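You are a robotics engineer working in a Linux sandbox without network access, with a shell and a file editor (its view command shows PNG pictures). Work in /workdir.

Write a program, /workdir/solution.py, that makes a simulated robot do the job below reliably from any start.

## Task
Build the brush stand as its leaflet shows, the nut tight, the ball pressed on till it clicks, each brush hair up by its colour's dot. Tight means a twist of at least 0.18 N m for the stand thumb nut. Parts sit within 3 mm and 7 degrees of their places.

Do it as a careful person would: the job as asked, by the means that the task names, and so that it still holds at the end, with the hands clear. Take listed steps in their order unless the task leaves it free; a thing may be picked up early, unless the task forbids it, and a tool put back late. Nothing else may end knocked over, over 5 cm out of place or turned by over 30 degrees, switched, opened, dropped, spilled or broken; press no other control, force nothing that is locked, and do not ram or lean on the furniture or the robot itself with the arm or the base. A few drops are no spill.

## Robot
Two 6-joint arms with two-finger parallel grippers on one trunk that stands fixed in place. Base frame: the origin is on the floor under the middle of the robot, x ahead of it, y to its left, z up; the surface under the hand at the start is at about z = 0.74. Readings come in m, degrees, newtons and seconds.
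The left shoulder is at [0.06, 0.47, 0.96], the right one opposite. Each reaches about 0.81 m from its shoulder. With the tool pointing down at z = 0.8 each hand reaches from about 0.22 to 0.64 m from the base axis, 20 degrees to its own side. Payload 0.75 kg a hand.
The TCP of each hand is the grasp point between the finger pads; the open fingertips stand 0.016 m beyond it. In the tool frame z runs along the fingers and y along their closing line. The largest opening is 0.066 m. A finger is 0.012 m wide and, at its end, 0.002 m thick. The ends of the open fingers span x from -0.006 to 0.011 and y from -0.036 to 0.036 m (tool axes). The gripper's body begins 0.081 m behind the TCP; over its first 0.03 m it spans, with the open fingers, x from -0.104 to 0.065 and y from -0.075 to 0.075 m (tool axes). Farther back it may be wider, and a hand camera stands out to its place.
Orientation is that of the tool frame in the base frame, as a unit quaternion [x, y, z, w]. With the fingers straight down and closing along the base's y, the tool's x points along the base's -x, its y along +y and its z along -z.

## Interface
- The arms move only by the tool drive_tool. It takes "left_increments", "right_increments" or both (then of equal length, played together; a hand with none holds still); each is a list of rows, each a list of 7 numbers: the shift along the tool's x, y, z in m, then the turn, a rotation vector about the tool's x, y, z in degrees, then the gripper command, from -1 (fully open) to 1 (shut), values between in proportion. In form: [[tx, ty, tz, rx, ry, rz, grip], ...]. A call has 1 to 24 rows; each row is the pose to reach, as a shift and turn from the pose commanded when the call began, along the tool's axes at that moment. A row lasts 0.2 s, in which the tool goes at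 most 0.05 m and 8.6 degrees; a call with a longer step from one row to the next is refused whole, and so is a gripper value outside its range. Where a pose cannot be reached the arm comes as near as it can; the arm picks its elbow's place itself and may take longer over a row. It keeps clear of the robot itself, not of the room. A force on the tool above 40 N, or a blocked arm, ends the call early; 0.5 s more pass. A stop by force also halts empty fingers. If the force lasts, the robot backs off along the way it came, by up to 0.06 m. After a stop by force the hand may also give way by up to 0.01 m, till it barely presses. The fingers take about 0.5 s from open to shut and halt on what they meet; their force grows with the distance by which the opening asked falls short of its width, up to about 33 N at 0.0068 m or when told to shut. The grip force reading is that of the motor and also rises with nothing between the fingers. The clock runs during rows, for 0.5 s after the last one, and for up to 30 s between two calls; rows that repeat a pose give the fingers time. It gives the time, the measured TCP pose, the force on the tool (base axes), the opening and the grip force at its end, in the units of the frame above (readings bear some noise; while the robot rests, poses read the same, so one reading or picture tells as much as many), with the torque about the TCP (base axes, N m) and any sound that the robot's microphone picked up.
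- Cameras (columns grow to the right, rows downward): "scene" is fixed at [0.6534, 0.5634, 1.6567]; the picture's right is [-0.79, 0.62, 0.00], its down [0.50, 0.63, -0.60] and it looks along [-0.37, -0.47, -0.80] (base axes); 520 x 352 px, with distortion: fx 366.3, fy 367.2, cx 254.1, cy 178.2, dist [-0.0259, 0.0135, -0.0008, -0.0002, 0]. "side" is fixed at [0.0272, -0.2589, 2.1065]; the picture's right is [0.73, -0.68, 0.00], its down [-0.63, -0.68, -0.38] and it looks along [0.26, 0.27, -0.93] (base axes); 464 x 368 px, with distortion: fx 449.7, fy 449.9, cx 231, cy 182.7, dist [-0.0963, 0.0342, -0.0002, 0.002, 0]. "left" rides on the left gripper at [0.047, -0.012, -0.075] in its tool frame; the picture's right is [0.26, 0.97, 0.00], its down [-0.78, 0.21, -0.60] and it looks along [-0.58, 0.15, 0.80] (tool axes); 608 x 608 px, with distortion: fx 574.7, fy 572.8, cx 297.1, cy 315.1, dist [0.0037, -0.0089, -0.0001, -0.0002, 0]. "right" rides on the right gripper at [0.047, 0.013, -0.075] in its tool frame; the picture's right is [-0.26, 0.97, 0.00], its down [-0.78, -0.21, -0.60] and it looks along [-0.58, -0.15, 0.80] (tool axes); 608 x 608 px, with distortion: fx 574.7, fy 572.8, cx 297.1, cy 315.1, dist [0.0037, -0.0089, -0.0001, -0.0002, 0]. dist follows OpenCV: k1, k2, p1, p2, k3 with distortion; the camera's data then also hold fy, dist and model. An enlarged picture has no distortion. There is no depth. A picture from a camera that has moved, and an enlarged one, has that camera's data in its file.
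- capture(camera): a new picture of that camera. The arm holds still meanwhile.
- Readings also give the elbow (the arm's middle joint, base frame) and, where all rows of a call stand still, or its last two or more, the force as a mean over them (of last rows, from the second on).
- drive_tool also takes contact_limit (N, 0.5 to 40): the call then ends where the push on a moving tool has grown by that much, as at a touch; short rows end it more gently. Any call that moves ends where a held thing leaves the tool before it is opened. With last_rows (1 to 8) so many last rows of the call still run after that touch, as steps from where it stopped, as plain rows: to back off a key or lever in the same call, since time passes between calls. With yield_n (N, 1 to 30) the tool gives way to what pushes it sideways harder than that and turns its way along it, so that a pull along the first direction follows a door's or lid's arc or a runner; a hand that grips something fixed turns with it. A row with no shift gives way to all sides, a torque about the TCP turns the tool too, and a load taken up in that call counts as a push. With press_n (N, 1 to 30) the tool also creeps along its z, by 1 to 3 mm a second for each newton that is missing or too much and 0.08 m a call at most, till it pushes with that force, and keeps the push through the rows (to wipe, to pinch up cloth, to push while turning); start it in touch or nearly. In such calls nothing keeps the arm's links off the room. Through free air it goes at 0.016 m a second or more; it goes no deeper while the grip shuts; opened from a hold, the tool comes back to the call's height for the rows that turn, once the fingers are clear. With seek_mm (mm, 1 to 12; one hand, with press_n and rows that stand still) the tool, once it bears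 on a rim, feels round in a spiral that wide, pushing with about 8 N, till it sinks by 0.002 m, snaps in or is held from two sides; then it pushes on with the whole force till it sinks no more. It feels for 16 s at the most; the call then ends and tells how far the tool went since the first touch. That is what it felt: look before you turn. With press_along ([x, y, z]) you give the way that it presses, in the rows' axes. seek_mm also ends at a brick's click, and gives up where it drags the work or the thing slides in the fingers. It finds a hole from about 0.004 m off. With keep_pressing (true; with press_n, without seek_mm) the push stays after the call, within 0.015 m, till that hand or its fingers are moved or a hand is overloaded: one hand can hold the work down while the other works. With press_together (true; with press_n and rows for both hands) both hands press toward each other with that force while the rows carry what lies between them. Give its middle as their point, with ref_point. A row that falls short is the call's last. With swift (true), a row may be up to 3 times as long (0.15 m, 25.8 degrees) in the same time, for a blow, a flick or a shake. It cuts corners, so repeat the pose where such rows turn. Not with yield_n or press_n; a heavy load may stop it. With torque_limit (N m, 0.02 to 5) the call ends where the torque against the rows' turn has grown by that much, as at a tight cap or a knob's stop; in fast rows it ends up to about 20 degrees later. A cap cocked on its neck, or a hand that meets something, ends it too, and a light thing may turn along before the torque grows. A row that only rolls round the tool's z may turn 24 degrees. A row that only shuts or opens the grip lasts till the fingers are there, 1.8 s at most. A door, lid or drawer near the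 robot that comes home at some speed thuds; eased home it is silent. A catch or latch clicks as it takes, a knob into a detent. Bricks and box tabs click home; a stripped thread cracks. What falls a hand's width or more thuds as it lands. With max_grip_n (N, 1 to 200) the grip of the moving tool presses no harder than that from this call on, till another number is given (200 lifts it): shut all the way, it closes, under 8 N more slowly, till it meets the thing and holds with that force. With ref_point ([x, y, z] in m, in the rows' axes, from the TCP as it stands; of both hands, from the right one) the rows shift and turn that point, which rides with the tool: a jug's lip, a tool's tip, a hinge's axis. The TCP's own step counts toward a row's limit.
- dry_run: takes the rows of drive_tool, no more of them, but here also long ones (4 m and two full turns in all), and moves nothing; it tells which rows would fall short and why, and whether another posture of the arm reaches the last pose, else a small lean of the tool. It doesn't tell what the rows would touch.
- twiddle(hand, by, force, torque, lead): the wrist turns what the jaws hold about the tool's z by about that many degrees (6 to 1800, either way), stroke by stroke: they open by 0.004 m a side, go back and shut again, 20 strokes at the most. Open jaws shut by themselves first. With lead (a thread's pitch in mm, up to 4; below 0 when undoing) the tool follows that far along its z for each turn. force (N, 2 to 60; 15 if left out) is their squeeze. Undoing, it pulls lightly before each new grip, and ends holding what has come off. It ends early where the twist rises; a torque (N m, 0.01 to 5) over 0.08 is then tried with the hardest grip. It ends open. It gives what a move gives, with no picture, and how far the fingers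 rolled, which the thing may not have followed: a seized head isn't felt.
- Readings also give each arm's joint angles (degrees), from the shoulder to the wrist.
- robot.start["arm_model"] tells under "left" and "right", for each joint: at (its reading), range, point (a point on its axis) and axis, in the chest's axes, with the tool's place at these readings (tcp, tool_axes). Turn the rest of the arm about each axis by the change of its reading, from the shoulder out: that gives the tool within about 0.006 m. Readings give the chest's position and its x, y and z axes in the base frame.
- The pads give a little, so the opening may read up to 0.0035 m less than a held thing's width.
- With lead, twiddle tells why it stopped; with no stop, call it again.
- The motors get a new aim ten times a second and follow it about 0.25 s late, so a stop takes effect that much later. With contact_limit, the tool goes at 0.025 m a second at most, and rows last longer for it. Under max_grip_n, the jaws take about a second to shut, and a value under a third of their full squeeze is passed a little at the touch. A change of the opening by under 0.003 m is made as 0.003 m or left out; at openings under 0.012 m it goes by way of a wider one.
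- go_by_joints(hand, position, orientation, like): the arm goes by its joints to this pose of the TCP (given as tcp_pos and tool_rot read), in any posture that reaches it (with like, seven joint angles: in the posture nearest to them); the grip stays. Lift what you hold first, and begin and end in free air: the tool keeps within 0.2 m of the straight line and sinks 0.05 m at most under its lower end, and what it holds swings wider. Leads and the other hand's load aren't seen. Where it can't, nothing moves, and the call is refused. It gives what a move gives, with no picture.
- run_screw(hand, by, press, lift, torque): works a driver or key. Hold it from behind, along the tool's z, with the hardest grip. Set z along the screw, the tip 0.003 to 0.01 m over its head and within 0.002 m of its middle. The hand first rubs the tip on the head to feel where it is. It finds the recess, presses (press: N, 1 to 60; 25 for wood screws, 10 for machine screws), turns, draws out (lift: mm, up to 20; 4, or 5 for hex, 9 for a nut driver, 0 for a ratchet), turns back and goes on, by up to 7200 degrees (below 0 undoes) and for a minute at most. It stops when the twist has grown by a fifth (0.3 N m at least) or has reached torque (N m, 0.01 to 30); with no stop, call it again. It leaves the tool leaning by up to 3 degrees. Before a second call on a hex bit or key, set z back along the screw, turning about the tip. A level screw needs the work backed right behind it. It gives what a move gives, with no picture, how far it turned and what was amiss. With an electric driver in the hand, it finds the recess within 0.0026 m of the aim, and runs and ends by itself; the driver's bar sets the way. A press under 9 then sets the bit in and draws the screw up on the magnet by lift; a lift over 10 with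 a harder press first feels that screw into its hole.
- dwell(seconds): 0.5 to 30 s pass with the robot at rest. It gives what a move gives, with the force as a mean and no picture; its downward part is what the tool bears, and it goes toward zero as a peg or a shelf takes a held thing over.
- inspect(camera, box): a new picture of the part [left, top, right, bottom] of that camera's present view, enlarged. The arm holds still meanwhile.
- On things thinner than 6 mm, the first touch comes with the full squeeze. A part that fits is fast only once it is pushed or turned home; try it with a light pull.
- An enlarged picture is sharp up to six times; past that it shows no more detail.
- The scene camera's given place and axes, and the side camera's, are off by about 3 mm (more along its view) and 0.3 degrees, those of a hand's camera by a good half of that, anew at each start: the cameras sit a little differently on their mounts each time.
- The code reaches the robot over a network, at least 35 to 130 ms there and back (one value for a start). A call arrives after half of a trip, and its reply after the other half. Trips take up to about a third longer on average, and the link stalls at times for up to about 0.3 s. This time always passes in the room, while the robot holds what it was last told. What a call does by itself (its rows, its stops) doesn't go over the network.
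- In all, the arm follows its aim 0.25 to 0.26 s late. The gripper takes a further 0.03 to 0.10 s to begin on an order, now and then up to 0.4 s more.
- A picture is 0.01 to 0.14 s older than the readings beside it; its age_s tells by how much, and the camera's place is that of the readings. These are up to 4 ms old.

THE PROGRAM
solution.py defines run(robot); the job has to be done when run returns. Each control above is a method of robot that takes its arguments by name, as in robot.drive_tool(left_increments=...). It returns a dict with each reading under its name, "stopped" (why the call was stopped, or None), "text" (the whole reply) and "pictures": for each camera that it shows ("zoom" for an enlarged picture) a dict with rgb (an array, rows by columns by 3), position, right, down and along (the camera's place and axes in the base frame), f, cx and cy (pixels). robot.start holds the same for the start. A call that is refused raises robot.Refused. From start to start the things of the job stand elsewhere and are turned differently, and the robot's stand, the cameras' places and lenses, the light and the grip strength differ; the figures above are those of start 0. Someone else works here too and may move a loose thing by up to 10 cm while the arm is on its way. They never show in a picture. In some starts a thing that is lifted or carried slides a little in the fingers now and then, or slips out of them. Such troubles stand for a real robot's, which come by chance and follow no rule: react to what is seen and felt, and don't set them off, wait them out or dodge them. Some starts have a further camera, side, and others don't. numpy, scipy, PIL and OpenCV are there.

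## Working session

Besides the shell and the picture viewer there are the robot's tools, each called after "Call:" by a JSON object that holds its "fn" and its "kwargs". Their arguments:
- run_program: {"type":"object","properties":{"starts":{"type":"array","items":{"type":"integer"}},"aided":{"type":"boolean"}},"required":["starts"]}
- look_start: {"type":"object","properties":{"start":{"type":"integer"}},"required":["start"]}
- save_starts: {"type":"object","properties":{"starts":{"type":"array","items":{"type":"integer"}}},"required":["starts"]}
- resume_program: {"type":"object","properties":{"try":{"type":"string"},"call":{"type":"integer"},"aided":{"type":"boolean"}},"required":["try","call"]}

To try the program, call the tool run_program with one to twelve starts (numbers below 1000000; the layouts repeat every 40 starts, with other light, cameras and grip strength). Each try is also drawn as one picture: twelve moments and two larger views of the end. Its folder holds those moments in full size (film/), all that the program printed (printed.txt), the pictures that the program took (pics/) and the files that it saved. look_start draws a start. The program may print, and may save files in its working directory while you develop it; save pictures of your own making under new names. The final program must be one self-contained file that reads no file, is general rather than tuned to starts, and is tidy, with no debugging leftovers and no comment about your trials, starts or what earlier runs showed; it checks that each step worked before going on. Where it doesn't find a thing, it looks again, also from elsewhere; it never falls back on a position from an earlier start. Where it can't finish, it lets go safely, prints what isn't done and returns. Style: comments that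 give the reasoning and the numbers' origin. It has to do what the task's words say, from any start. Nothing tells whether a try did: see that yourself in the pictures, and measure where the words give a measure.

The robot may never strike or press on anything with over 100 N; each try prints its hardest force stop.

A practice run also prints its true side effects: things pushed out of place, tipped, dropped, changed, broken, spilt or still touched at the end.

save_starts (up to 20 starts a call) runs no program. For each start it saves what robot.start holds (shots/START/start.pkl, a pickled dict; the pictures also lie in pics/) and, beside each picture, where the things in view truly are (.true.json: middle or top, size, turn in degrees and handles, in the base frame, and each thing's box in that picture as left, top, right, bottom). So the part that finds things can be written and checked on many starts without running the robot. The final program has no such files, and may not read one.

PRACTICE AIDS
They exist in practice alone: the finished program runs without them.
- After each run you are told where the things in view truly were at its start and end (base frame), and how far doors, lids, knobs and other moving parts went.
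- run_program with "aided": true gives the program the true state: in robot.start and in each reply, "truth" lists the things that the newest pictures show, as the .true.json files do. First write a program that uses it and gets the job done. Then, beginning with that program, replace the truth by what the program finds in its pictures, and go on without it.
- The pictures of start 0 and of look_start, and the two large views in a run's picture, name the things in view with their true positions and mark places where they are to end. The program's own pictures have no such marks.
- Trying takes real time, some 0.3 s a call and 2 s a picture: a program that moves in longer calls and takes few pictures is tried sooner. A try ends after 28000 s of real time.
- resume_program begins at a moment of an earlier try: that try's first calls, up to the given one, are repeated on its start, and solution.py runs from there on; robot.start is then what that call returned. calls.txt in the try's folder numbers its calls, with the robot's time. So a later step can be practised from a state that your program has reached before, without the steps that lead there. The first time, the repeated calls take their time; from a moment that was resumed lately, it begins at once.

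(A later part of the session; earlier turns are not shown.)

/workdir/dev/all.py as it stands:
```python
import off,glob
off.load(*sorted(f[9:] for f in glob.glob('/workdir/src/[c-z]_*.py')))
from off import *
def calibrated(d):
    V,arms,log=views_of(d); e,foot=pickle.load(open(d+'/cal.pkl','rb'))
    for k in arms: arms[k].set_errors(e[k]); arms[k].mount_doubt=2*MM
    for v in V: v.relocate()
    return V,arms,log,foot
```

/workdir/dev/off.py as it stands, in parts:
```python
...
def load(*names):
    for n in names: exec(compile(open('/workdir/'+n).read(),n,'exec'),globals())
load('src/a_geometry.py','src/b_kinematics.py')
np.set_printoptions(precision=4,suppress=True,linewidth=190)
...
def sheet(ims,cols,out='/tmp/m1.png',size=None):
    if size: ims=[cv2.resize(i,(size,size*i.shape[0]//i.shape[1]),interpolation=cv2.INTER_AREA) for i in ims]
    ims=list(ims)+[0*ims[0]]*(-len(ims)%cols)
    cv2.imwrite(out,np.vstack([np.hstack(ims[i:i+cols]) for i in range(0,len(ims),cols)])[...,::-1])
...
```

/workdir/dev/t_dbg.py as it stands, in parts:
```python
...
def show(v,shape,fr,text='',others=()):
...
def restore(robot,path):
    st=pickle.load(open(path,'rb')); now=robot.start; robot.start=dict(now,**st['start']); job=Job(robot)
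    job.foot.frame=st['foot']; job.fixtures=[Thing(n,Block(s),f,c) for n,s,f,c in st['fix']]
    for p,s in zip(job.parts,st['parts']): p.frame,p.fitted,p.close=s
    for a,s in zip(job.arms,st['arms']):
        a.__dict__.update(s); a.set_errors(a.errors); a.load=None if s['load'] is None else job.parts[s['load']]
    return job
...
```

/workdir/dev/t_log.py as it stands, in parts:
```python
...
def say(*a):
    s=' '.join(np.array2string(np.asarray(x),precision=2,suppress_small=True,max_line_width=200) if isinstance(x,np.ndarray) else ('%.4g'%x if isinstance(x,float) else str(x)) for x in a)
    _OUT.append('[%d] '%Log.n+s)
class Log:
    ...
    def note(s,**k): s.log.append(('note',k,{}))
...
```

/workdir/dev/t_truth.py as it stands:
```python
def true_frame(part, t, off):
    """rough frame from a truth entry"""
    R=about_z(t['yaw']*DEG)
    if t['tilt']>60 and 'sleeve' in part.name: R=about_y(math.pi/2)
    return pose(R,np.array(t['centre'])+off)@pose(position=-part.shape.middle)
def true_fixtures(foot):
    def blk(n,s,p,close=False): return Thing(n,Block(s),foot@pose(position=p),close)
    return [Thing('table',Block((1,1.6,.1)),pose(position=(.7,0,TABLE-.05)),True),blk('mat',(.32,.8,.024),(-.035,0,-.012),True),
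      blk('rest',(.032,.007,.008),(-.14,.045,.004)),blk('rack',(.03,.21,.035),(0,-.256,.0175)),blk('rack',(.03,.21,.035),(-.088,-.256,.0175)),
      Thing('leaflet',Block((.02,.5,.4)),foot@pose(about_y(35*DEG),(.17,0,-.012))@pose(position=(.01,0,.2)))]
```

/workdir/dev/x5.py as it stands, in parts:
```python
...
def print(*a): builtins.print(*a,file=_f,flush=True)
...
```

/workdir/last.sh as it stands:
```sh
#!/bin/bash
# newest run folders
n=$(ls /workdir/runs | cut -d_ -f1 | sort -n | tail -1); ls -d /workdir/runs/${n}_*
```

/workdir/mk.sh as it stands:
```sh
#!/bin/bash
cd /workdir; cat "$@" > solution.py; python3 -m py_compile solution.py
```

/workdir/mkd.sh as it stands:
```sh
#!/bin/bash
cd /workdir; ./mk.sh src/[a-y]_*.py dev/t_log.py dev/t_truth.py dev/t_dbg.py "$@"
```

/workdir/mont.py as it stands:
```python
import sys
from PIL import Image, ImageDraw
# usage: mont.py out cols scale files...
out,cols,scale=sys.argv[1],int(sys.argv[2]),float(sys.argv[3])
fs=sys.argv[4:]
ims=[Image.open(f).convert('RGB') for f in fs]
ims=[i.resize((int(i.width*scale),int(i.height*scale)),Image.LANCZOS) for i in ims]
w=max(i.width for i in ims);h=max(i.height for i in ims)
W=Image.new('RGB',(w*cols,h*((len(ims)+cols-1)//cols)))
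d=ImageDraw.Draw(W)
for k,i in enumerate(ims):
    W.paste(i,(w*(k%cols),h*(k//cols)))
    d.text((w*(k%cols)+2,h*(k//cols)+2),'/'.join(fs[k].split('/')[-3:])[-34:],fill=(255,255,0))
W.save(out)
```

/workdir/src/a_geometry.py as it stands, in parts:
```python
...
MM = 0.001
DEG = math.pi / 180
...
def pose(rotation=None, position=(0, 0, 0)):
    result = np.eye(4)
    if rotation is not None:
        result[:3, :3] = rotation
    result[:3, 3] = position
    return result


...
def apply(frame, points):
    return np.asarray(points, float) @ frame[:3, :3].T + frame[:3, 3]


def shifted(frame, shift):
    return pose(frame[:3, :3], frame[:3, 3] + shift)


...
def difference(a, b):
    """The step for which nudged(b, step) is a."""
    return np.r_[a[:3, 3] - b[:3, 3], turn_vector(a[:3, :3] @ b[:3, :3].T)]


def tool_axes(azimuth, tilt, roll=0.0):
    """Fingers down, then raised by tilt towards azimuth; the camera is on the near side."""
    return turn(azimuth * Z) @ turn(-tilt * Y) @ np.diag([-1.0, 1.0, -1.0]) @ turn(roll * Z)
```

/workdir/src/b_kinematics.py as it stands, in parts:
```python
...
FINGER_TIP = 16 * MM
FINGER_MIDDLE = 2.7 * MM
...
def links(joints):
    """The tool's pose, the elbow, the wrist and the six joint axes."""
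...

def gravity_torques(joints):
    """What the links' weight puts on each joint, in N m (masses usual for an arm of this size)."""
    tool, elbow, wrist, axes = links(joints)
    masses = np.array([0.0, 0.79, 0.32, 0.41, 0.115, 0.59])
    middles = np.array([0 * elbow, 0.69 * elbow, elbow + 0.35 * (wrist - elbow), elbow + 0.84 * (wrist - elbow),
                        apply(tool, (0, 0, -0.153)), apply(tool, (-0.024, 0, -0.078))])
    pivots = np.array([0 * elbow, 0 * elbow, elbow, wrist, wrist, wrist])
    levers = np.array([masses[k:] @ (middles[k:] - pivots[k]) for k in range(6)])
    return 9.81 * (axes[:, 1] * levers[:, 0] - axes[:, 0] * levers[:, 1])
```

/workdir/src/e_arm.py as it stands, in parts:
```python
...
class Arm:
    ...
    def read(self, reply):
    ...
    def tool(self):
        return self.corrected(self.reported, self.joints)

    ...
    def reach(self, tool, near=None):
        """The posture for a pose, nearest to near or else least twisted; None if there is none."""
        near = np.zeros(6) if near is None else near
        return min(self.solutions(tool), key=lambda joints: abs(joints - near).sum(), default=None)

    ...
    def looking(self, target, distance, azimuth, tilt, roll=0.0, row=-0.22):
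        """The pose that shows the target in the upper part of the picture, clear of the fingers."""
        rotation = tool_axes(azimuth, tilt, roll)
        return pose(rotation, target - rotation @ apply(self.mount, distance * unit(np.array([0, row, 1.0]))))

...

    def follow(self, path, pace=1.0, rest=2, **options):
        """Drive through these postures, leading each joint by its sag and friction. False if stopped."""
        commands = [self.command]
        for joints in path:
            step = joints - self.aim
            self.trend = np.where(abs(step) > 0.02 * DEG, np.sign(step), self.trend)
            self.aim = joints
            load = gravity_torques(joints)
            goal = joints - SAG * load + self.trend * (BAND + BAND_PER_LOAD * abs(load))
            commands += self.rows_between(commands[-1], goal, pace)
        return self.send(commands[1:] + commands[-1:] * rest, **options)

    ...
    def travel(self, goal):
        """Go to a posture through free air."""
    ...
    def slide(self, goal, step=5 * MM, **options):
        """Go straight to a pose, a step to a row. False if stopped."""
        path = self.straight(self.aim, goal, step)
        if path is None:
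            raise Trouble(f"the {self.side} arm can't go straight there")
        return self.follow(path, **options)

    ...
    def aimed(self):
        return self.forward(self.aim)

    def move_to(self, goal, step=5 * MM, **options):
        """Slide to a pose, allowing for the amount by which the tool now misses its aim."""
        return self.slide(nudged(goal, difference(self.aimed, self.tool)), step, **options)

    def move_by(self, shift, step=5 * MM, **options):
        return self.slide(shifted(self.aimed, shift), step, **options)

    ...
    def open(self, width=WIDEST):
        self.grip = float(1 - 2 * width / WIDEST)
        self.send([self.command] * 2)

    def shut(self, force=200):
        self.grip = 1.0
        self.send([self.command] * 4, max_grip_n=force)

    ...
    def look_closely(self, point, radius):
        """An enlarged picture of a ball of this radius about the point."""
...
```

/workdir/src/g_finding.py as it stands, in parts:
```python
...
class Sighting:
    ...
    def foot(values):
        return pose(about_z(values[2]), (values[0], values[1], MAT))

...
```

```bash
cd /workdir && d=$(./last.sh); echo $d; cut -c1-260 $d/out.txt | tail -45; ls $d; python mont.py /tmp/m1.png 4 0.6 $d/dbg_*.jpg
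```

```text
/workdir/runs/026_start3
[12] [('and foot', 0.825, -91.0), ('ket disc', 0.807, -94.0), ('ide disc', 0.861, -94.0), ('e washer', 0.871, -151.0), ('humb nut', 0.88, -174.0), ('all knob', 0.763, 66.0)]
[13] turn 2 [ -2.87   3.64 126.7 ] lag 0.3 -0.79 [-5.6  6.2  1.6] [-0.06 -0.36 -0.13] 0.24 0.0238 {} []
[14] [('and foot', 0.825, -91.0), ('ket disc', 0.807, -94.0), ('ide disc', 0.861, -94.0), ('e washer', 0.871, -151.0), ('humb nut', 0.88, -174.0), ('all knob', 0.763, 66.0)]
[15] turn 2 [ -3.02   3.5  126.89] lag 0.5 -0.68 [-4.5  8.9  2.6] [-0.19 -0.06 -0.18] 0.06 0.0238 {} []
[16] [('and foot', 0.825, -91.0), ('ket disc', 0.807, -94.0), ('ide disc', 0.861, -94.0), ('e washer', 0.871, -151.0), ('humb nut', 0.88, -174.0), ('all knob', 0.763, 66.0)]
[20] [('and foot', 0.825, -91.0), ('ket disc', 0.807, -94.0), ('ide disc', 0.861, -94.0), ('e washer', 0.871, -151.0), ('humb nut', 0.88, -174.0), ('all knob', 0.763, 66.0)]
[32] ball left 20 [-67.  30. 110.  29.  29. -72.] [-48.  42.  58.  -2.  59.   2.]
[35]   measure ball 0.8556 90 [ 1.19 -2.38 -1.3  -0.01 -0.17  0.  ]
[38]   measure ball 0.6944 180 [-0.29  0.19  0.48  0.04  0.14  0.  ]
[38]   miss at 14 [-0.94 -0.13 -0.28  0.73  0.79 -4.88]
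[39]   miss at grip [ 0.31 -0.33  0.35  1.71  1.03  1.28]
[40]   shut 0.0224 33.3 [ 1.65 -2.27  1.04 -6.07 -6.31  2.2 ]
[42]   in hand 0.3955 53 [-0.48 -0.73 -1.47  0.82  0.17 -1.22] 0.0224
[44]   in hand 0.6841 50 [ 0.36 -1.59 -1.67  1.78  2.47 -2.68] 0.0224
[44]     stand 0.6728 282 [ 0.56 -0.14 -0.34]
[46]   hover miss [-1.53 -1.18  1.12 -0.45 -1.37 -3.24]
[48]   hover miss [-0.3   0.47 -1.41 -2.39  0.11 -1.22]
[50]   hover miss [ 0.37 -0.62  1.18 -3.16  2.28 -4.04]
[52]   hover miss [ 0.92  0.11 -1.26  3.14  0.24  7.06]
[54]   hover miss [-0.18 -0.85 -0.66  1.51  0.61  4.03]
[56]   hover miss [ 0.5  -0.36  0.02  0.08  1.39  1.93]
[58]   hover miss [-0.81 -0.28  0.42  0.08  1.39  1.84]
[60]   hover miss [ 0.42  0.4   2.35 -6.43 -0.81 -6.83]
[62]   hover miss [ 1.06  0.14 -1.95  5.58 -1.57  0.25]
[64]   hover miss [ 0.11  0.36 -1.47  1.55  4.73  0.62]
[64] CHECKPOINT ballhover
[66] down [  2.    -1.06 165.58] lag -0.5 0.08 [ 2.6 -2.2  3.4] [ 0.17  0.27 -0.01] -0.02 0.0224 {} []
[67] down [  2.4   -1.49 165.28] lag 1.2 0.19 [ 1.6 -1.1  4.5] [0.18 0.26 0.02] -0.05 0.0224 {} []
[69] [('and foot', 0.825, -91.0), ('ket disc', 0.807, -94.0), ('ide disc', 0.861, -94.0), ('e washer', 0.871, -151.0), ('humb nut', 0.88, -174.0), ('all knob', 0.908, 36.0)]
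[70] down [  2.3   -1.47 164.58] lag 2.5 0.19 [0.3 1.4 5. ] [ 0.2   0.23 -0.03] 0.01 0.0224 {} []
[71] down [  2.17  -1.64 161.76] lag 1.7 0.13 [ 2.3 -0.6  3.3] [ 0.17  0.27 -0.02] -0.01 0.0224 {} []
[72] down [  2.36  -2.04 159.15] lag 2.1 0.12 [ 1.9 -1.9  5.9] [0.15 0.21 0.01] -0.03 0.0224 {} []
[74] [('and foot', 0.825, -91.0), ('ket disc', 0.807, -94.0), ('ide disc', 0.861, -94.0), ('e washer', 0.871, -151.0), ('humb nut', 0.88, -174.0), ('all knob', 0.902, 35.0)]
[75] down [  2.45  -2.27 158.85] lag 4.8 0.11 [-0.5  0.8  6.8] [ 0.18  0.29 -0.01] -0.03 0.0224 {} []
[76] down [  2.84  -2.19 156.24] lag 5.2 0.10 [ 3.8 -4.8 10.6] [0.24 0.33 0.  ] -0.03 0.0222 {} []
[77] down [  3.63  -2.01 155.24] lag 7.2 0.11 [ 2.   0.3 10.7] [0.24 0.28 0.03] -0.05 0.022 {} []
[79] [('and foot', 0.825, -91.0), ('ket disc', 0.807, -94.0), ('ide disc', 0.861, -94.0), ('e washer', 0.871, -151.0), ('humb nut', 0.88, -174.0), ('all knob', 0.9, 30.0)]
[80] down [  4.21  -2.45 153.62] lag 8.6 0.05 [ 3.4 -3.6 13.5] [0.35 0.26 0.02] -0.01 0.0218 {} []
[81] down [  4.31  -2.65 153.51] lag 11.5 0.05 [ 0.7  0.4 15.3] [ 0.37  0.29 -0.02] 0.03 0.0218 {} []
[82] down [  4.4   -2.68 153.38] lag 14.3 0.13 [ 1.   0.6 17.6] [ 0.33  0.34 -0.02] 0.00 0.0218 {} []
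[84] [('and foot', 0.825, -91.0), ('ket disc', 0.807, -94.0), ('ide disc', 0.861, -94.0), ('e washer', 0.871, -151.0), ('humb nut', 0.88, -174.0), ('all knob', 0.9, 29.0)]
[85] down [  4.59  -2.88 153.26] lag 17.2 0.09 [-0.6  2.4 19.7] [ 0.41  0.35 -0.05] 0.05 0.0218 {} []
[86] down [  4.69  -3.   153.16] lag 20.1 0.08 [-7.1  8.9 20.5] [ 0.18  0.2  -0.04] 0.02 0.0218 {} []
[87] down [  4.79  -3.01 153.36] lag 23.3 0.08 [-5.9  8.4 22. ] [ 0.41  0.35 -0.08] 0.08 0.0218 {} []
[89] [('and foot', 0.825, -91.0), ('ket disc', 0.807, -94.0), ('ide disc', 0.861, -94.0), ('e washer', 0.871, -151.0), ('humb nut', 0.88, -174.0), ('all knob', 0.9, 29.0)]
calls.txt
ck_ballhover.pkl
dbg_001.jpg
dbg_002.jpg
dbg_003.jpg
dbg_004.jpg
dbg_005.jpg
dbg_006.jpg
dbg_007.jpg
dbg_008.jpg
dbg_009.jpg
dbg_010.jpg
dbg_011.jpg
dbg_012.jpg
dbg_013.jpg
dbg_014.jpg
dbg_015.jpg
film
film.png
log.pkl
out.txt
pics
printed.txt
solution.py
```

View /tmp/m1.png

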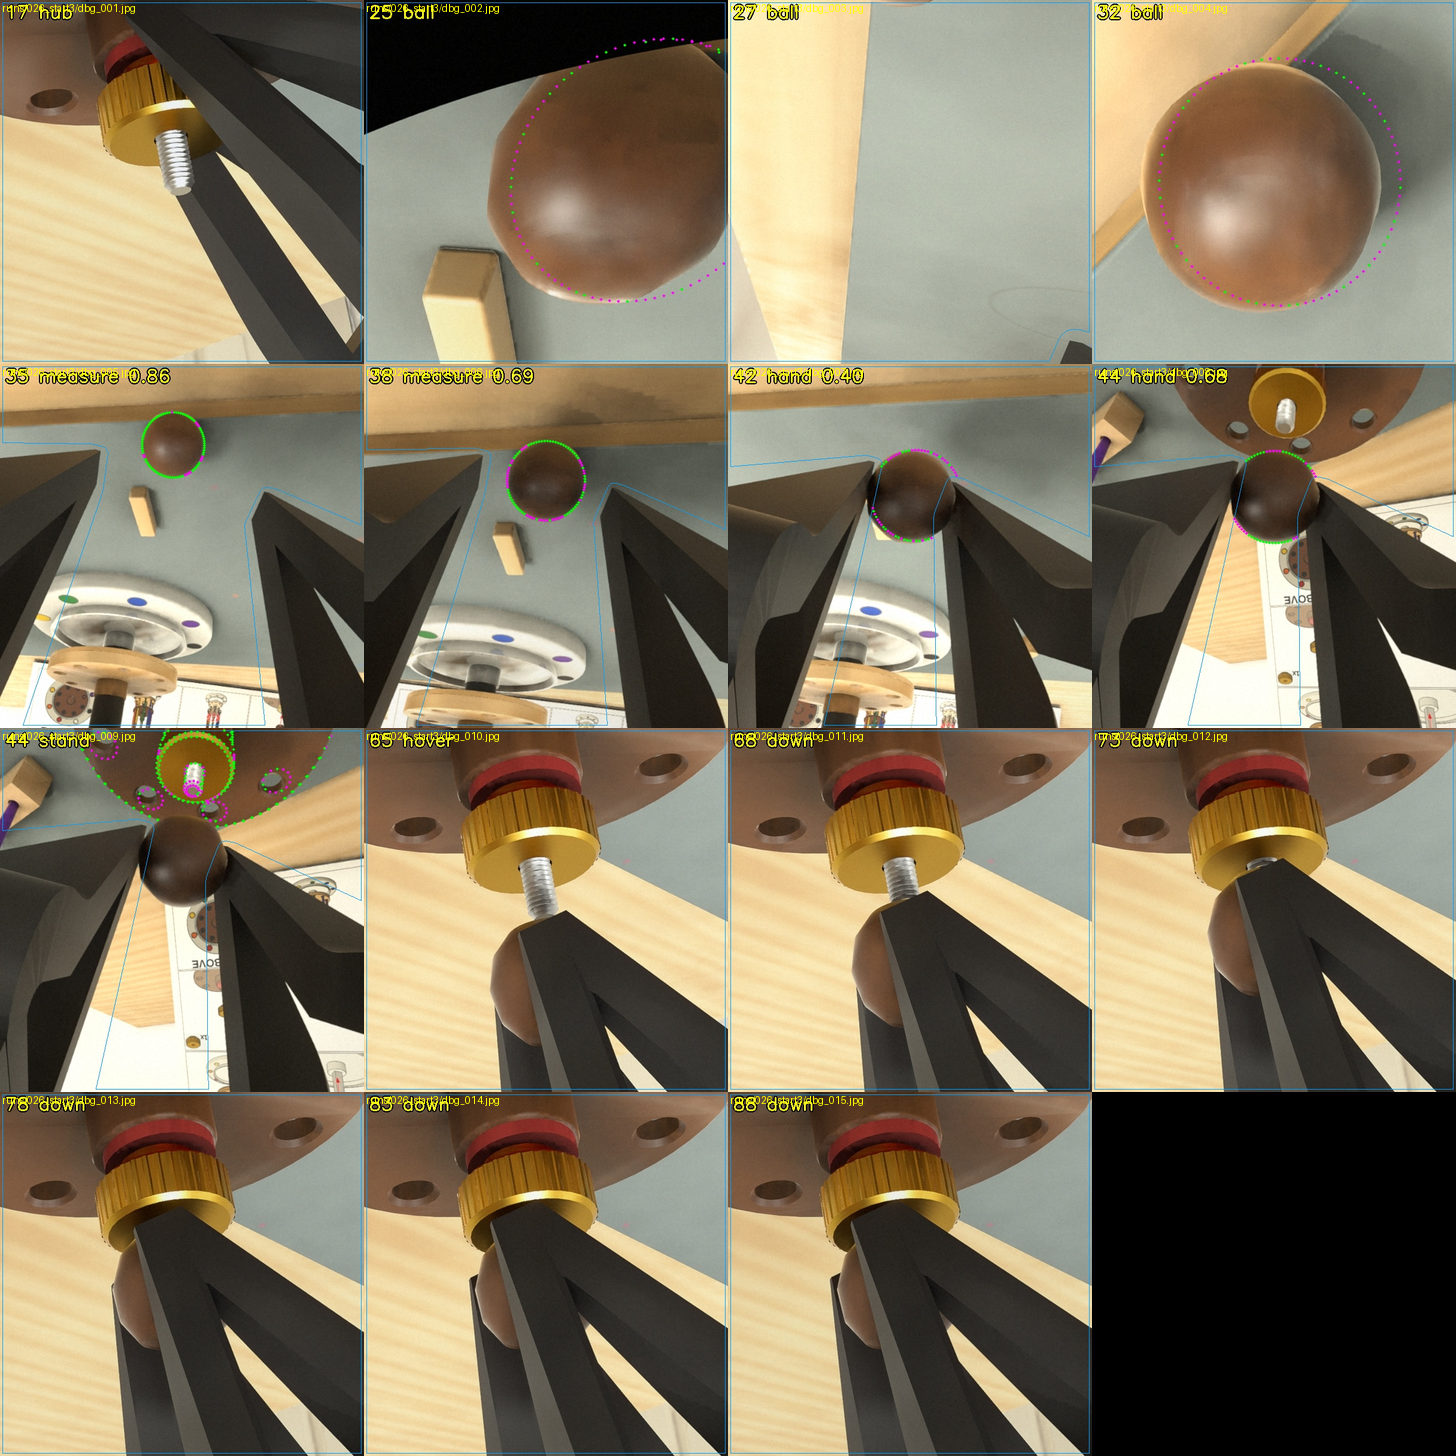

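```bash
cd /workdir && head -5 runs/026_start3/out.txt | cut -c1-200; python - <<'E'
import pickle
L=pickle.load(open('runs/026_start3/log.pkl','rb'))
last=None
for n,k,r in L:
    for t in r.get('truth') or ():
        if 'ball' in t['name']:
            s={k:v for k,v in t.items() if k not in('box','name')}
            if s!=last: print(r['call'],s)
            last=s
print(L[-3][2]['text'])
E
grep -n -i "ball" summ.txt s2.txt | head; grep -l "ball" shots/*/pics/*.true.json | wc -l; tail -30 runs/026_start3/calls.txt | head -8 | cut -c1-150
cat > dev/t8.py <<'E'
def main(robot):
    job=restore(robot,'/workdir/runs/026_start3/ck_ballhover.pkl')
    ball=job.stack[7]; arm,o=job.arms
    p=np.array([.40,.08,1.06])
    arm.travel(arm.reach(pose(tool_axes(-60*DEG,100*DEG),p)))
    for az,t,d in((60,50,.13),(100,50,.13),(30,50,.13)):
        m=apply(arm.tool@arm.in_hand,ball.shape.middle)
        j=o.reach(o.looking(m,d,az*DEG,t*DEG))
        if j is None: say('no',az); continue
        try: o.travel(j)
        except Trouble as e: say(e); continue
        robot.note(frame=arm.tool@arm.in_hand); show(o.look_closely(m,.02),None,None,'ball')
E
./mkd.sh dev/t8.py
```

```text
[9] shut [ -2.9    4.4  127.11] lag 0.7 -0.32 [-7.6  6.9  3.3] [0.36 0.13 0.  ] 0.10 0.0235 {} []
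[10] [('and foot', 0.825, -91.0), ('ket disc', 0.807, -94.0), ('ide disc', 0.861, -95.0), ('e washer', 0.871, -151.0), ('humb nut', 0.88, -174.0), ('all knob', 0.763, 66.0)]
[11] turn 2 [ -2.84   4.01 126.74] lag 0.3 -0.79 [-7.8  9.6  3. ] [-0.24 -0.12 -0.09] 0.01 0.0235 {} []
[12] [('and foot', 0.825, -91.0), ('ket disc', 0.807, -94.0), ('ide disc', 0.861, -94.0), ('e washer', 0.871, -151.0), ('humb nut', 0.88, -174.0), ('all knob', 0.763, 66.0)]
[13] turn 2 [ -2.87   3.64 126.7 ] lag 0.3 -0.79 [-5.6  6.2  1.6] [-0.06 -0.36 -0.13] 0.24 0.0238 {} []
0 {'centre': [0.279, 0.076, 0.763], 'size': [0.024, 0.024, 0.022], 'yaw': 66.0, 'tilt': 0, 'foot_top_z': [0.752, 0.774]}
40 {'centre': [0.28, 0.074, 0.764], 'size': [0.024, 0.024, 0.022], 'yaw': 66.0, 'tilt': 1, 'foot_top_z': [0.752, 0.775]}
41 {'centre': [0.279, 0.076, 0.792], 'size': [0.024, 0.024, 0.022], 'yaw': 66.0, 'tilt': 1, 'foot_top_z': [0.78, 0.803]}
43 {'centre': [0.465, 0.01, 0.929], 'size': [0.024, 0.024, 0.022], 'yaw': 36.0, 'tilt': 1, 'foot_top_z': [0.918, 0.94]}
45 {'centre': [0.47, 0.008, 0.927], 'size': [0.024, 0.024, 0.022], 'yaw': 36.0, 'tilt': 1, 'foot_top_z': [0.915, 0.938]}
46 {'centre': [0.468, 0.011, 0.909], 'size': [0.024, 0.024, 0.022], 'yaw': 36.0, 'tilt': 1, 'foot_top_z': [0.898, 0.92]}
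47 {'centre': [0.467, 0.011, 0.923], 'size': [0.024, 0.024, 0.022], 'yaw': 35.0, 'tilt': 1, 'foot_top_z': [0.912, 0.934]}
48 {'centre': [0.467, 0.009, 0.912], 'size': [0.024, 0.024, 0.022], 'yaw': 36.0, 'tilt': 1, 'foot_top_z': [0.9, 0.923]}
49 {'centre': [0.468, 0.01, 0.922], 'size': [0.024, 0.024, 0.022], 'yaw': 35.0, 'tilt': 1, 'foot_top_z': [0.911, 0.934]}
50 {'centre': [0.466, 0.01, 0.909], 'size': [0.024, 0.024, 0.022], 'yaw': 36.0, 'tilt': 1, 'foot_top_z': [0.898, 0.92]}
51 {'centre': [0.466, 0.01, 0.923], 'size': [0.024, 0.024, 0.022], 'yaw': 35.0, 'tilt': 1, 'foot_top_z': [0.912, 0.935]}
52 {'centre': [0.466, 0.009, 0.912], 'size': [0.024, 0.024, 0.022], 'yaw': 35.0, 'tilt': 1, 'foot_top_z': [0.9, 0.923]}
53 {'centre': [0.467, 0.012, 0.924], 'size': [0.024, 0.024, 0.022], 'yaw': 35.0, 'tilt': 1, 'foot_top_z': [0.913, 0.935]}
54 {'centre': [0.467, 0.011, 0.911], 'size': [0.024, 0.024, 0.022], 'yaw': 36.0, 'tilt': 1, 'foot_top_z': [0.9, 0.923]}
55 {'centre': [0.467, 0.01, 0.922], 'size': [0.024, 0.024, 0.022], 'yaw': 36.0, 'tilt': 1, 'foot_top_z': [0.911, 0.934]}
56 {'centre': [0.466, 0.01, 0.91], 'size': [0.024, 0.024, 0.022], 'yaw': 36.0, 'tilt': 1, 'foot_top_z': [0.899, 0.921]}
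57 {'centre': [0.467, 0.01, 0.921], 'size': [0.024, 0.024, 0.022], 'yaw': 36.0, 'tilt': 1, 'foot_top_z': [0.91, 0.933]}
58 {'centre': [0.467, 0.01, 0.91], 'size': [0.024, 0.024, 0.022], 'yaw': 36.0, 'tilt': 1, 'foot_top_z': [0.899, 0.921]}
59 {'centre': [0.469, 0.008, 0.925], 'size': [0.024, 0.024, 0.022], 'yaw': 36.0, 'tilt': 1, 'foot_top_z': [0.913, 0.936]}
60 {'centre': [0.466, 0.009, 0.908], 'size': [0.024, 0.024, 0.022], 'yaw': 36.0, 'tilt': 1, 'foot_top_z': [0.897, 0.919]}
61 {'centre': [0.467, 0.01, 0.922], 'size': [0.024, 0.024, 0.022], 'yaw': 35.0, 'tilt': 1, 'foot_top_z': [0.91, 0.933]}
62 {'centre': [0.466, 0.009, 0.913], 'size': [0.024, 0.024, 0.022], 'yaw': 36.0, 'tilt': 1, 'foot_top_z': [0.901, 0.924]}
63 {'centre': [0.467, 0.011, 0.922], 'size': [0.024, 0.024, 0.022], 'yaw': 36.0, 'tilt': 1, 'foot_top_z': [0.91, 0.933]}
64 {'centre': [0.467, 0.01, 0.912], 'size': [0.024, 0.024, 0.022], 'yaw': 36.0, 'tilt': 1, 'foot_top_z': [0.9, 0.923]}
65 {'centre': [0.466, 0.01, 0.911], 'size': [0.024, 0.024, 0.022], 'yaw': 36.0, 'tilt': 1, 'foot_top_z': [0.9, 0.922]}
66 {'centre': [0.466, 0.01, 0.908], 'size': [0.024, 0.024, 0.022], 'yaw': 36.0, 'tilt': 1, 'foot_top_z': [0.897, 0.92]}
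67 {'centre': [0.467, 0.01, 0.908], 'size': [0.024, 0.024, 0.022], 'yaw': 36.0, 'tilt': 1, 'foot_top_z': [0.897, 0.919]}
70 {'centre': [0.467, 0.009, 0.907], 'size': [0.024, 0.024, 0.022], 'yaw': 36.0, 'tilt': 1, 'foot_top_z': [0.896, 0.919]}
71 {'centre': [0.466, 0.009, 0.905], 'size': [0.024, 0.024, 0.022], 'yaw': 35.0, 'tilt': 6, 'foot_top_z': [0.892, 0.917]}
72 {'centre': [0.467, 0.009, 0.902], 'size': [0.024, 0.024, 0.022], 'yaw': 35.0, 'tilt': 6, 'foot_top_z': [0.89, 0.914]}
75 {'centre': [0.467, 0.009, 0.902], 'size': [0.024, 0.024, 0.022], 'yaw': 35.0, 'tilt': 6, 'foot_top_z': [0.889, 0.914]}
76 {'centre': [0.467, 0.009, 0.9], 'size': [0.024, 0.024, 0.022], 'yaw': 33.0, 'tilt': 6, 'foot_top_z': [0.887, 0.913]}
77 {'centre': [0.467, 0.01, 0.9], 'size': [0.024, 0.024, 0.022], 'yaw': 30.0, 'tilt': 10, 'foot_top_z': [0.886, 0.914]}
82 {'centre': [0.467, 0.01, 0.9], 'size': [0.024, 0.024, 0.022], 'yaw': 29.0, 'tilt': 10, 'foot_top_z': [0.886, 0.914]}
86 {'centre': [0.468, 0.01, 0.9], 'size': [0.024, 0.024, 0.022], 'yaw': 29.0, 'tilt': 10, 'foot_top_z': [0.886, 0.914]}
time_s: 1041.5
left_tcp_pos: [0.4694, 0.0059, 0.9075]
left_tool_rot: [0.408, 0.889, -0.094, 0.185]
left_wrist_force: [-5.9, 8.4, 22.0]
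left_moment: [0.41, 0.35, -0.08]
left_grip_width: 0.0218
left_finger_force: 33.3
left_joint angles: [48.2, 41.4, 0.0, 59.2, 1.6, 55.5, -1.8]
left_elbow: [0.222, 0.2889, 1.146]
right_tcp_pos: [0.4086, -0.089, 0.9589]
right_tool_rot: [-0.503, 0.787, 0.192, 0.302]
right_wrist_force: [-4.0, -3.7, 0.8]
right_moment: [-0.09, 0.08, 0.09]
right_grip_width: 0.066
right_finger_force: 0.0
right_joint angles: [41.7, 12.3, 0.0, 104.0, 33.8, 28.4, -48.5]
right_elbow: [0.151, -0.3889, 1.2401]
left joints allow a turn about the tool's z of: [170.0, -170.0]
chest position: [-0.0005, 0.0001, 0.96]
chest axes: [[1.0, 0.0, 0.0005], [0.0, 1.0, -0.0003], [-0.0005, 0.0003, 1.0]]
0
664 1023.8 s drive_tool
665 1024.8 s drive_tool
666 1026.4 s drive_tool
667 1027.4 s drive_tool
668 1029.0 s drive_tool
669 1029.1 s inspect
670 1030.0 s drive_tool
671 1030.8 s drive_tool
```

Call:
{"fn": "resume_program", "kwargs": {"try": "026_start3", "call": 668, "aided": true}}

```text
start 3: the program ran to its end; ended at 1049 s after 11 calls; force stops 0; side effects: stand ball is still touched; picture: runs/027_start3/film.png
truly, at the start (base frame, m): brush stand foot middle [0.465, 0.01, 0.825], turned -90.0 degrees; drip dish middle [0.36, 0.185, 0.76], turned -90.0 degrees; short sleeve middle [0.466, 0.244, 0.759], turned -91.0 degrees; socket disc middle [0.317, 0.39, 0.763], turned 142.0 degrees; long sleeve middle [0.621, 0.242, 0.751], turned 89.0 degrees; guide disc middle [0.537, 0.332, 0.761], turned -93.0 degrees; fibre washer middle [0.325, 0.055, 0.761], turned -90.0 degrees; red-handled brush middle [0.467, -0.219, 0.847], turned -90.0 degrees; orange-handled brush middle [0.377, -0.275, 0.847], turned -90.0 degrees; yellow-handled brush middle [0.465, -0.329, 0.847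], turned -90.0 degrees; green-handled brush middle [0.377, -0.163, 0.847], turned -90.0 degrees; blue-handled brush middle [0.377, -0.327, 0.847], turned -90.0 degrees; purple-handled brush middle [0.467, -0.163, 0.847], turned -90.0 degrees; black-handled brush middle [0.377, -0.219, 0.847], turned -90.0 degrees; white-handled brush middle [0.465, -0.273, 0.847], turned -90.0 degrees; stand thumb nut middle [0.325, -0.01, 0.759], turned -90.0 degrees
truly, at the end (base frame, m): brush stand foot middle [0.466, 0.01, 0.825], turned -91.0 degrees; drip dish middle [0.466, 0.01, 0.774], turned 179.0 degrees; socket disc middle [0.466, 0.01, 0.807], turned -94.0 degrees; guide disc middle [0.466, 0.01, 0.861], turned -94.0 degrees; fibre washer middle [0.465, 0.01, 0.871], turned -151.0 degrees; red-handled brush middle [0.467, -0.219, 0.847], turned -90.0 degrees; orange-handled brush middle [0.377, -0.275, 0.847], turned -90.0 degrees; yellow-handled brush middle [0.465, -0.329, 0.847], turned -90.0 degrees; green-handled brush middle [0.377, -0.163, 0.847], turned -90.0 degrees; blue-handled brush middle [0.377, -0.327, 0.847], turned -90.0 degrees; purple-handled brush middle [0.467, -0.163, 0.847], turned -90.0 degrees; black-handled brush middle [0.377, -0.219, 0.847], turned -90.0 degrees; white-handled brush middle [0.465, -0.273, 0.847], turned -90.0 degrees; stand thumb nut middle [0.466, 0.01, 0.88], turned -174.0 degrees; ball knob middle [0.408, 0.073, 1.053], turned 28.0 degrees; brush stand board middle [0.435, 0.01, 0.764], turned -90.0 degrees
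```

```bash
cd /workdir && d=$(./last.sh); echo $d; cut -c1-260 $d/out.txt | tail -45; python mont.py /tmp/m1.png 3 0.8 $d/dbg_*.jpg
```

```text
/workdir/runs/027_start3
```

View /tmp/m1.png

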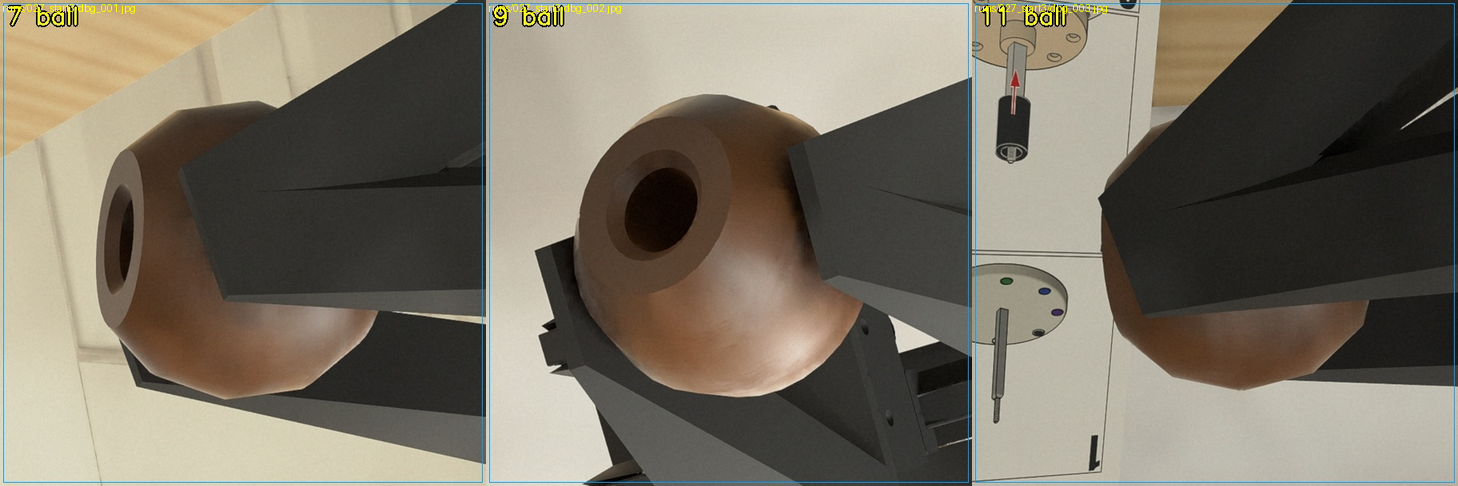

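```bash
cd /workdir && python - <<'E'
s=open('src/b_kinematics.py').read()
a=s.index('def gravity_torques')
s=s[:a]+'''def gravity_torques(joints, push=0.0):
    """What the links' weight puts on each joint, in N m, while the fingertips push down with that force.

    The masses are those usual for an arm of this size.
    """
    tool, elbow, wrist, axes = links(joints)
    weights = np.r_[9.81 * np.array([0.0, 0.79, 0.32, 0.41, 0.115, 0.59]), -push]
    middles = np.array([0 * elbow, 0.69 * elbow, elbow + 0.35 * (wrist - elbow), elbow + 0.84 * (wrist - elbow),
                        *apply(tool, [(0, 0, -0.153), (-0.024, 0, -0.078), (FINGER_MIDDLE, 0, FINGER_TIP)])])
    pivots = np.array([0 * elbow, 0 * elbow, elbow, wrist, wrist, wrist])
    levers = np.array([weights[k:] @ (middles[k:] - pivots[k]) for k in range(6)])
    return axes[:, 1] * levers[:, 0] - axes[:, 0] * levers[:, 1]


'''
open('src/b_kinematics.py','w').write(s)
s=open('src/e_arm.py').read()
s=s.replace('def follow(self, path, pace=1.0, rest=2, **options):','def follow(self, path, pace=1.0, rest=2, push=0.0, **options):').replace('load = gravity_torques(joints)\n','load = gravity_torques(joints, push)\n')
open('src/e_arm.py','w').write(s)
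E
cat > dev/t8.py <<'E'
def main(robot):
    job=restore(robot,'/workdir/runs/026_start3/ck_ballhover.pkl')
    ball=job.stack[7]; arm,o=job.arms; top=apply(job.foot.frame,.145*Z); c=job.foot.frame[:3,3]
    def peek(t): show(o.look_closely(top,.035),None,None,t)
    def st(t): say(t,(arm.tool[:3,3]-c)*1e3,'lag %.1f'%(difference(arm.tool,arm.aimed)[2]*1e3),arm.force,arm.opening,{k:v for k,v in arm.reply.items() if not any(w in k for w in('left','right','chest','text','time','truth','pict','call','real','stopped'))},[l for l in arm.reply['text'].split('\n') if not l.startswith(('left','right','chest','time'))],[(t['centre'],t['tilt']) for t in arm.reply['truth'] if 'ball' in t['name']])
    axis=(arm.tool@arm.in_hand)[:3,3]
    for k in range(3):
        arm.move_by(-3*MM*Z,rest=0); st('down')
    arm.open(.038); st('open'); arm.load=None; arm.move_by(.03*Z); st('up'); peek('free')
    arm.shut()
    g=pose(arm.aimed[:3,:3],(axis[0],axis[1],.913))@pose(position=-np.array([7.5*MM,0,FINGER_TIP]))
    arm.slide(shifted(g,.006*Z)); arm.move_to(g); st('touch'); peek('touch')
    for F in range(4,40,3):
        arm.follow([arm.aim],push=F); st('push %d'%F)
        if not arm.command_known: break
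    peek('pushed')
E
./mkd.sh dev/t8.py
```

```text
(no output)
```

Call:
{"fn": "resume_program", "kwargs": {"try": "026_start3", "call": 668, "aided": true}}

```text
start 3: the program ran to its end; ended at 1054 s after 23 calls; force stops 0; side effects: stand ball is still touched; picture: runs/028_start3/film.png
truly, at the start (base frame, m): brush stand foot middle [0.465, 0.01, 0.825], turned -90.0 degrees; drip dish middle [0.36, 0.185, 0.76], turned -90.0 degrees; short sleeve middle [0.466, 0.244, 0.759], turned -91.0 degrees; socket disc middle [0.317, 0.39, 0.763], turned 142.0 degrees; long sleeve middle [0.621, 0.242, 0.751], turned 89.0 degrees; guide disc middle [0.537, 0.332, 0.761], turned -93.0 degrees; fibre washer middle [0.325, 0.055, 0.761], turned -90.0 degrees; red-handled brush middle [0.467, -0.219, 0.847], turned -90.0 degrees; orange-handled brush middle [0.377, -0.275, 0.847], turned -90.0 degrees; yellow-handled brush middle [0.465, -0.329, 0.847], turned -90.0 degrees; green-handled brush middle [0.377, -0.163, 0.847], turned -90.0 degrees; blue-handled brush middle [0.377, -0.327, 0.847], turned -90.0 degrees; purple-handled brush middle [0.467, -0.163, 0.847], turned -90.0 degrees; black-handled brush middle [0.377, -0.219, 0.847], turned -90.0 degrees; white-handled brush middle [0.465, -0.273, 0.847], turned -90.0 degrees; stand thumb nut middle [0.325, -0.01, 0.759], turned -90.0 degrees
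truly, at the end (base frame, m): brush stand foot middle [0.466, 0.01, 0.825], turned -91.0 degrees; drip dish middle [0.466, 0.01, 0.774], turned 179.0 degrees; socket disc middle [0.466, 0.01, 0.807], turned -94.0 degrees; long sleeve middle [0.466, 0.01, 0.835], turned -51.0 degrees; guide disc middle [0.466, 0.01, 0.861], turned -94.0 degrees; fibre washer middle [0.466, 0.01, 0.871], turned -151.0 degrees; red-handled brush middle [0.467, -0.219, 0.847], turned -90.0 degrees; orange-handled brush middle [0.377, -0.275, 0.847], turned -90.0 degrees; yellow-handled brush middle [0.465, -0.329, 0.847], turned -90.0 degrees; blue-handled brush middle [0.377, -0.327, 0.847], turned -90.0 degrees; purple-handled brush middle [0.467, -0.163, 0.847], turned -90.0 degrees; black-handled brush middle [0.377, -0.219, 0.847], turned -90.0 degrees; white-handled brush middle [0.465, -0.273, 0.847], turned -90.0 degrees; stand thumb nut middle [0.466, 0.01, 0.88], turned -174.0 degrees; ball knob middle [0.466, 0.01, 0.9], turned 30.0 degrees; brush stand board middle [0.435, 0.01, 0.764], turned -90.0 degrees
```

```bash
cd /workdir && d=$(./last.sh); echo $d; cut -c1-260 $d/out.txt | tail -45; python mont.py /tmp/m1.png 3 0.6 $d/dbg_*.jpg
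```

```text
/workdir/runs/028_start3
[1] down [  1.8   -0.99 164.98] lag -0.1 [ 2.9 -2.4  3.6] 0.0224 {} [] [([0.466, 0.01, 0.908], 1)]
[2] down [  2.19  -1.42 163.37] lag 1.3 [ 1.3 -0.8  4.4] 0.0224 {} [] [([0.466, 0.01, 0.906], 1)]
[3] down [  2.47  -1.72 160.57] lag 1.5 [0.8 0.1 4.9] 0.0224 {} [] [([0.466, 0.01, 0.903], 1)]
[4] open [  1.47  -0.5  155.43] lag -3.6 [-10.2  10.8  -1. ] 0.0385 {} [] [([0.466, 0.01, 0.901], 0)]
[5] up [  1.94  -2.08 188.6 ] lag -0.4 [ 2.6 -2.9 -5.1] 0.0385 {} [] [([0.466, 0.01, 0.901], 0)]
[9] touch [  0.43  -2.08 178.53] lag -0.5 [-11.   13.2   0.3] 0 {} [] [([0.466, 0.01, 0.901], 0)]
[11] push 4 [  0.73  -2.38 178.42] lag -0.6 [-2.4  1.7  5.2] 0 {} [] [([0.467, 0.01, 0.901], 0)]
[12] push 7 [  0.82  -2.48 178.32] lag -0.7 [-2.1  2.1  4.3] 0 {} [] [([0.467, 0.01, 0.901], 0)]
[13] push 10 [  0.62  -2.39 177.92] lag -1.1 [-4.8  4.2  7.2] 0 {} [] [([0.466, 0.01, 0.901], 1)]
[14] push 13 [  0.21  -2.18 177.03] lag -2.0 [-7.6  7.9  6. ] 0 {'heard': 'snap'} ['heard: snap'] [([0.466, 0.01, 0.9], 0)]
[15] push 16 [  0.31  -2.21 176.83] lag -2.2 [-4.1  3.4 10.1] 0 {} [] [([0.466, 0.01, 0.9], 0)]
[16] push 19 [  0.31  -2.3  176.73] lag -2.3 [-0.6  0.1 16.1] 0 {} [] [([0.466, 0.01, 0.9], 0)]
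[17] push 22 [  0.41  -2.3  176.73] lag -2.3 [-8.3  7.5 15.9] 0 {} [] [([0.466, 0.01, 0.9], 0)]
[18] push 25 [  0.52  -2.38 176.64] lag -2.4 [-10.7  12.8  18.2] 0 {} [] [([0.466, 0.01, 0.9], 0)]
[19] push 28 [  0.41  -2.38 176.54] lag -2.5 [-9.7  9.5 21.9] 0 {} [] [([0.466, 0.01, 0.9], 0)]
[20] push 31 [  0.52  -2.38 176.54] lag -2.5 [-8.4  9.5 24.1] 0 {} [] [([0.466, 0.01, 0.9], 0)]
[21] push 34 [  0.42  -2.38 176.46] lag -2.6 [-14.3  14.1  24.7] 0 {} [] [([0.466, 0.01, 0.9], 0)]
[22] push 37 [  0.62  -2.57 176.25] lag -2.8 [ 5.  -6.2 37.1] 0 {} [] [([0.466, 0.01, 0.9], 0)]
```

View /tmp/m1.png

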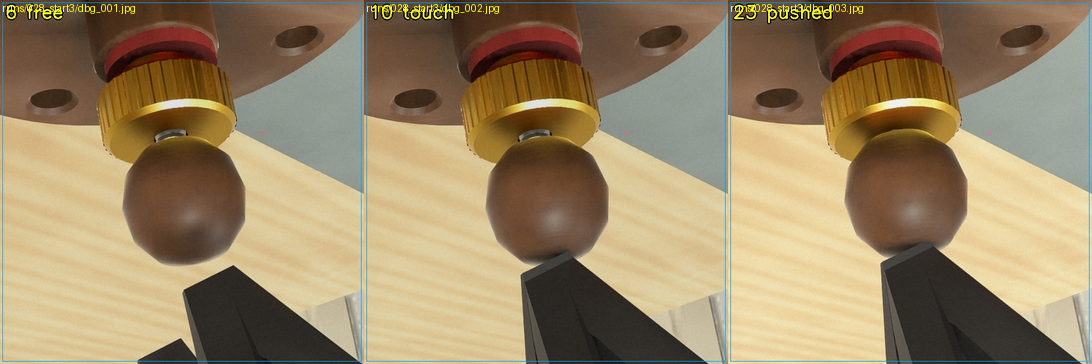

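```bash
cd /workdir
cat dev/m1.py; ls runs; python - <<'E'
import sys; sys.path.insert(0,'dev')
from all import *
V,arms,log,foot=calibrated('runs/014_start7'); V=[v for v in V if not v.shot['zoom']]
SV=[v for v in V if v.arm.side=='left'][:6]+[v for v in V if v.arm.side=='right'][:6]
sheet([v.rgb for v in SV],4,size=400)
E
```

```text
from all import *
ims=[]
for d in sys.argv[1:]:
    V,arms,log,foot=calibrated(d); V=[v for v in V if not v.shot['zoom']]
    SV=[v for v in V if v.arm.side=='left'][:6]+[v for v in V if v.arm.side=='right'][:6]
    xs=np.arange(.95,.1,-.002); ys=np.arange(.75,-.65,-.002)
    P=np.stack(np.broadcast_arrays(xs[:,None],ys[None],MAT),-1)
    best=np.zeros(P.shape[:2]); im=np.zeros(P.shape,np.uint8)
    for v in SV:
        px=v.pixels(P); w=v.shows(px)*unit(v.eye-P)[...,2]
        m=w>best; im[m]=v.at(v.rgb,px)[m]; best[m]=w[m]
    ims.append(im); print(foot[:3,3],[v.eye.round(2) for v in SV[:6]])
    print({k:v for k,v in log[5][2].items() if k not in('truth','pictures')} if d==sys.argv[1] else '')
sheet(ims,2)
print(log[0][2]['truth'][:3])
003_start11
004_start0
005_start18
005_start24
005_start3
006_start3
007_start3
008_start3
009_start3
010_start24
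010_start3
011_start3
012_start3
013_start3
014_start11
014_start13
014_start31
014_start7
015_start3
016_start3
017_start3
018_start3
019_start3
020_start3
021_start3
022_start3
023_start3
024_start3
025_start3
026_start3
027_start3
028_start3
```

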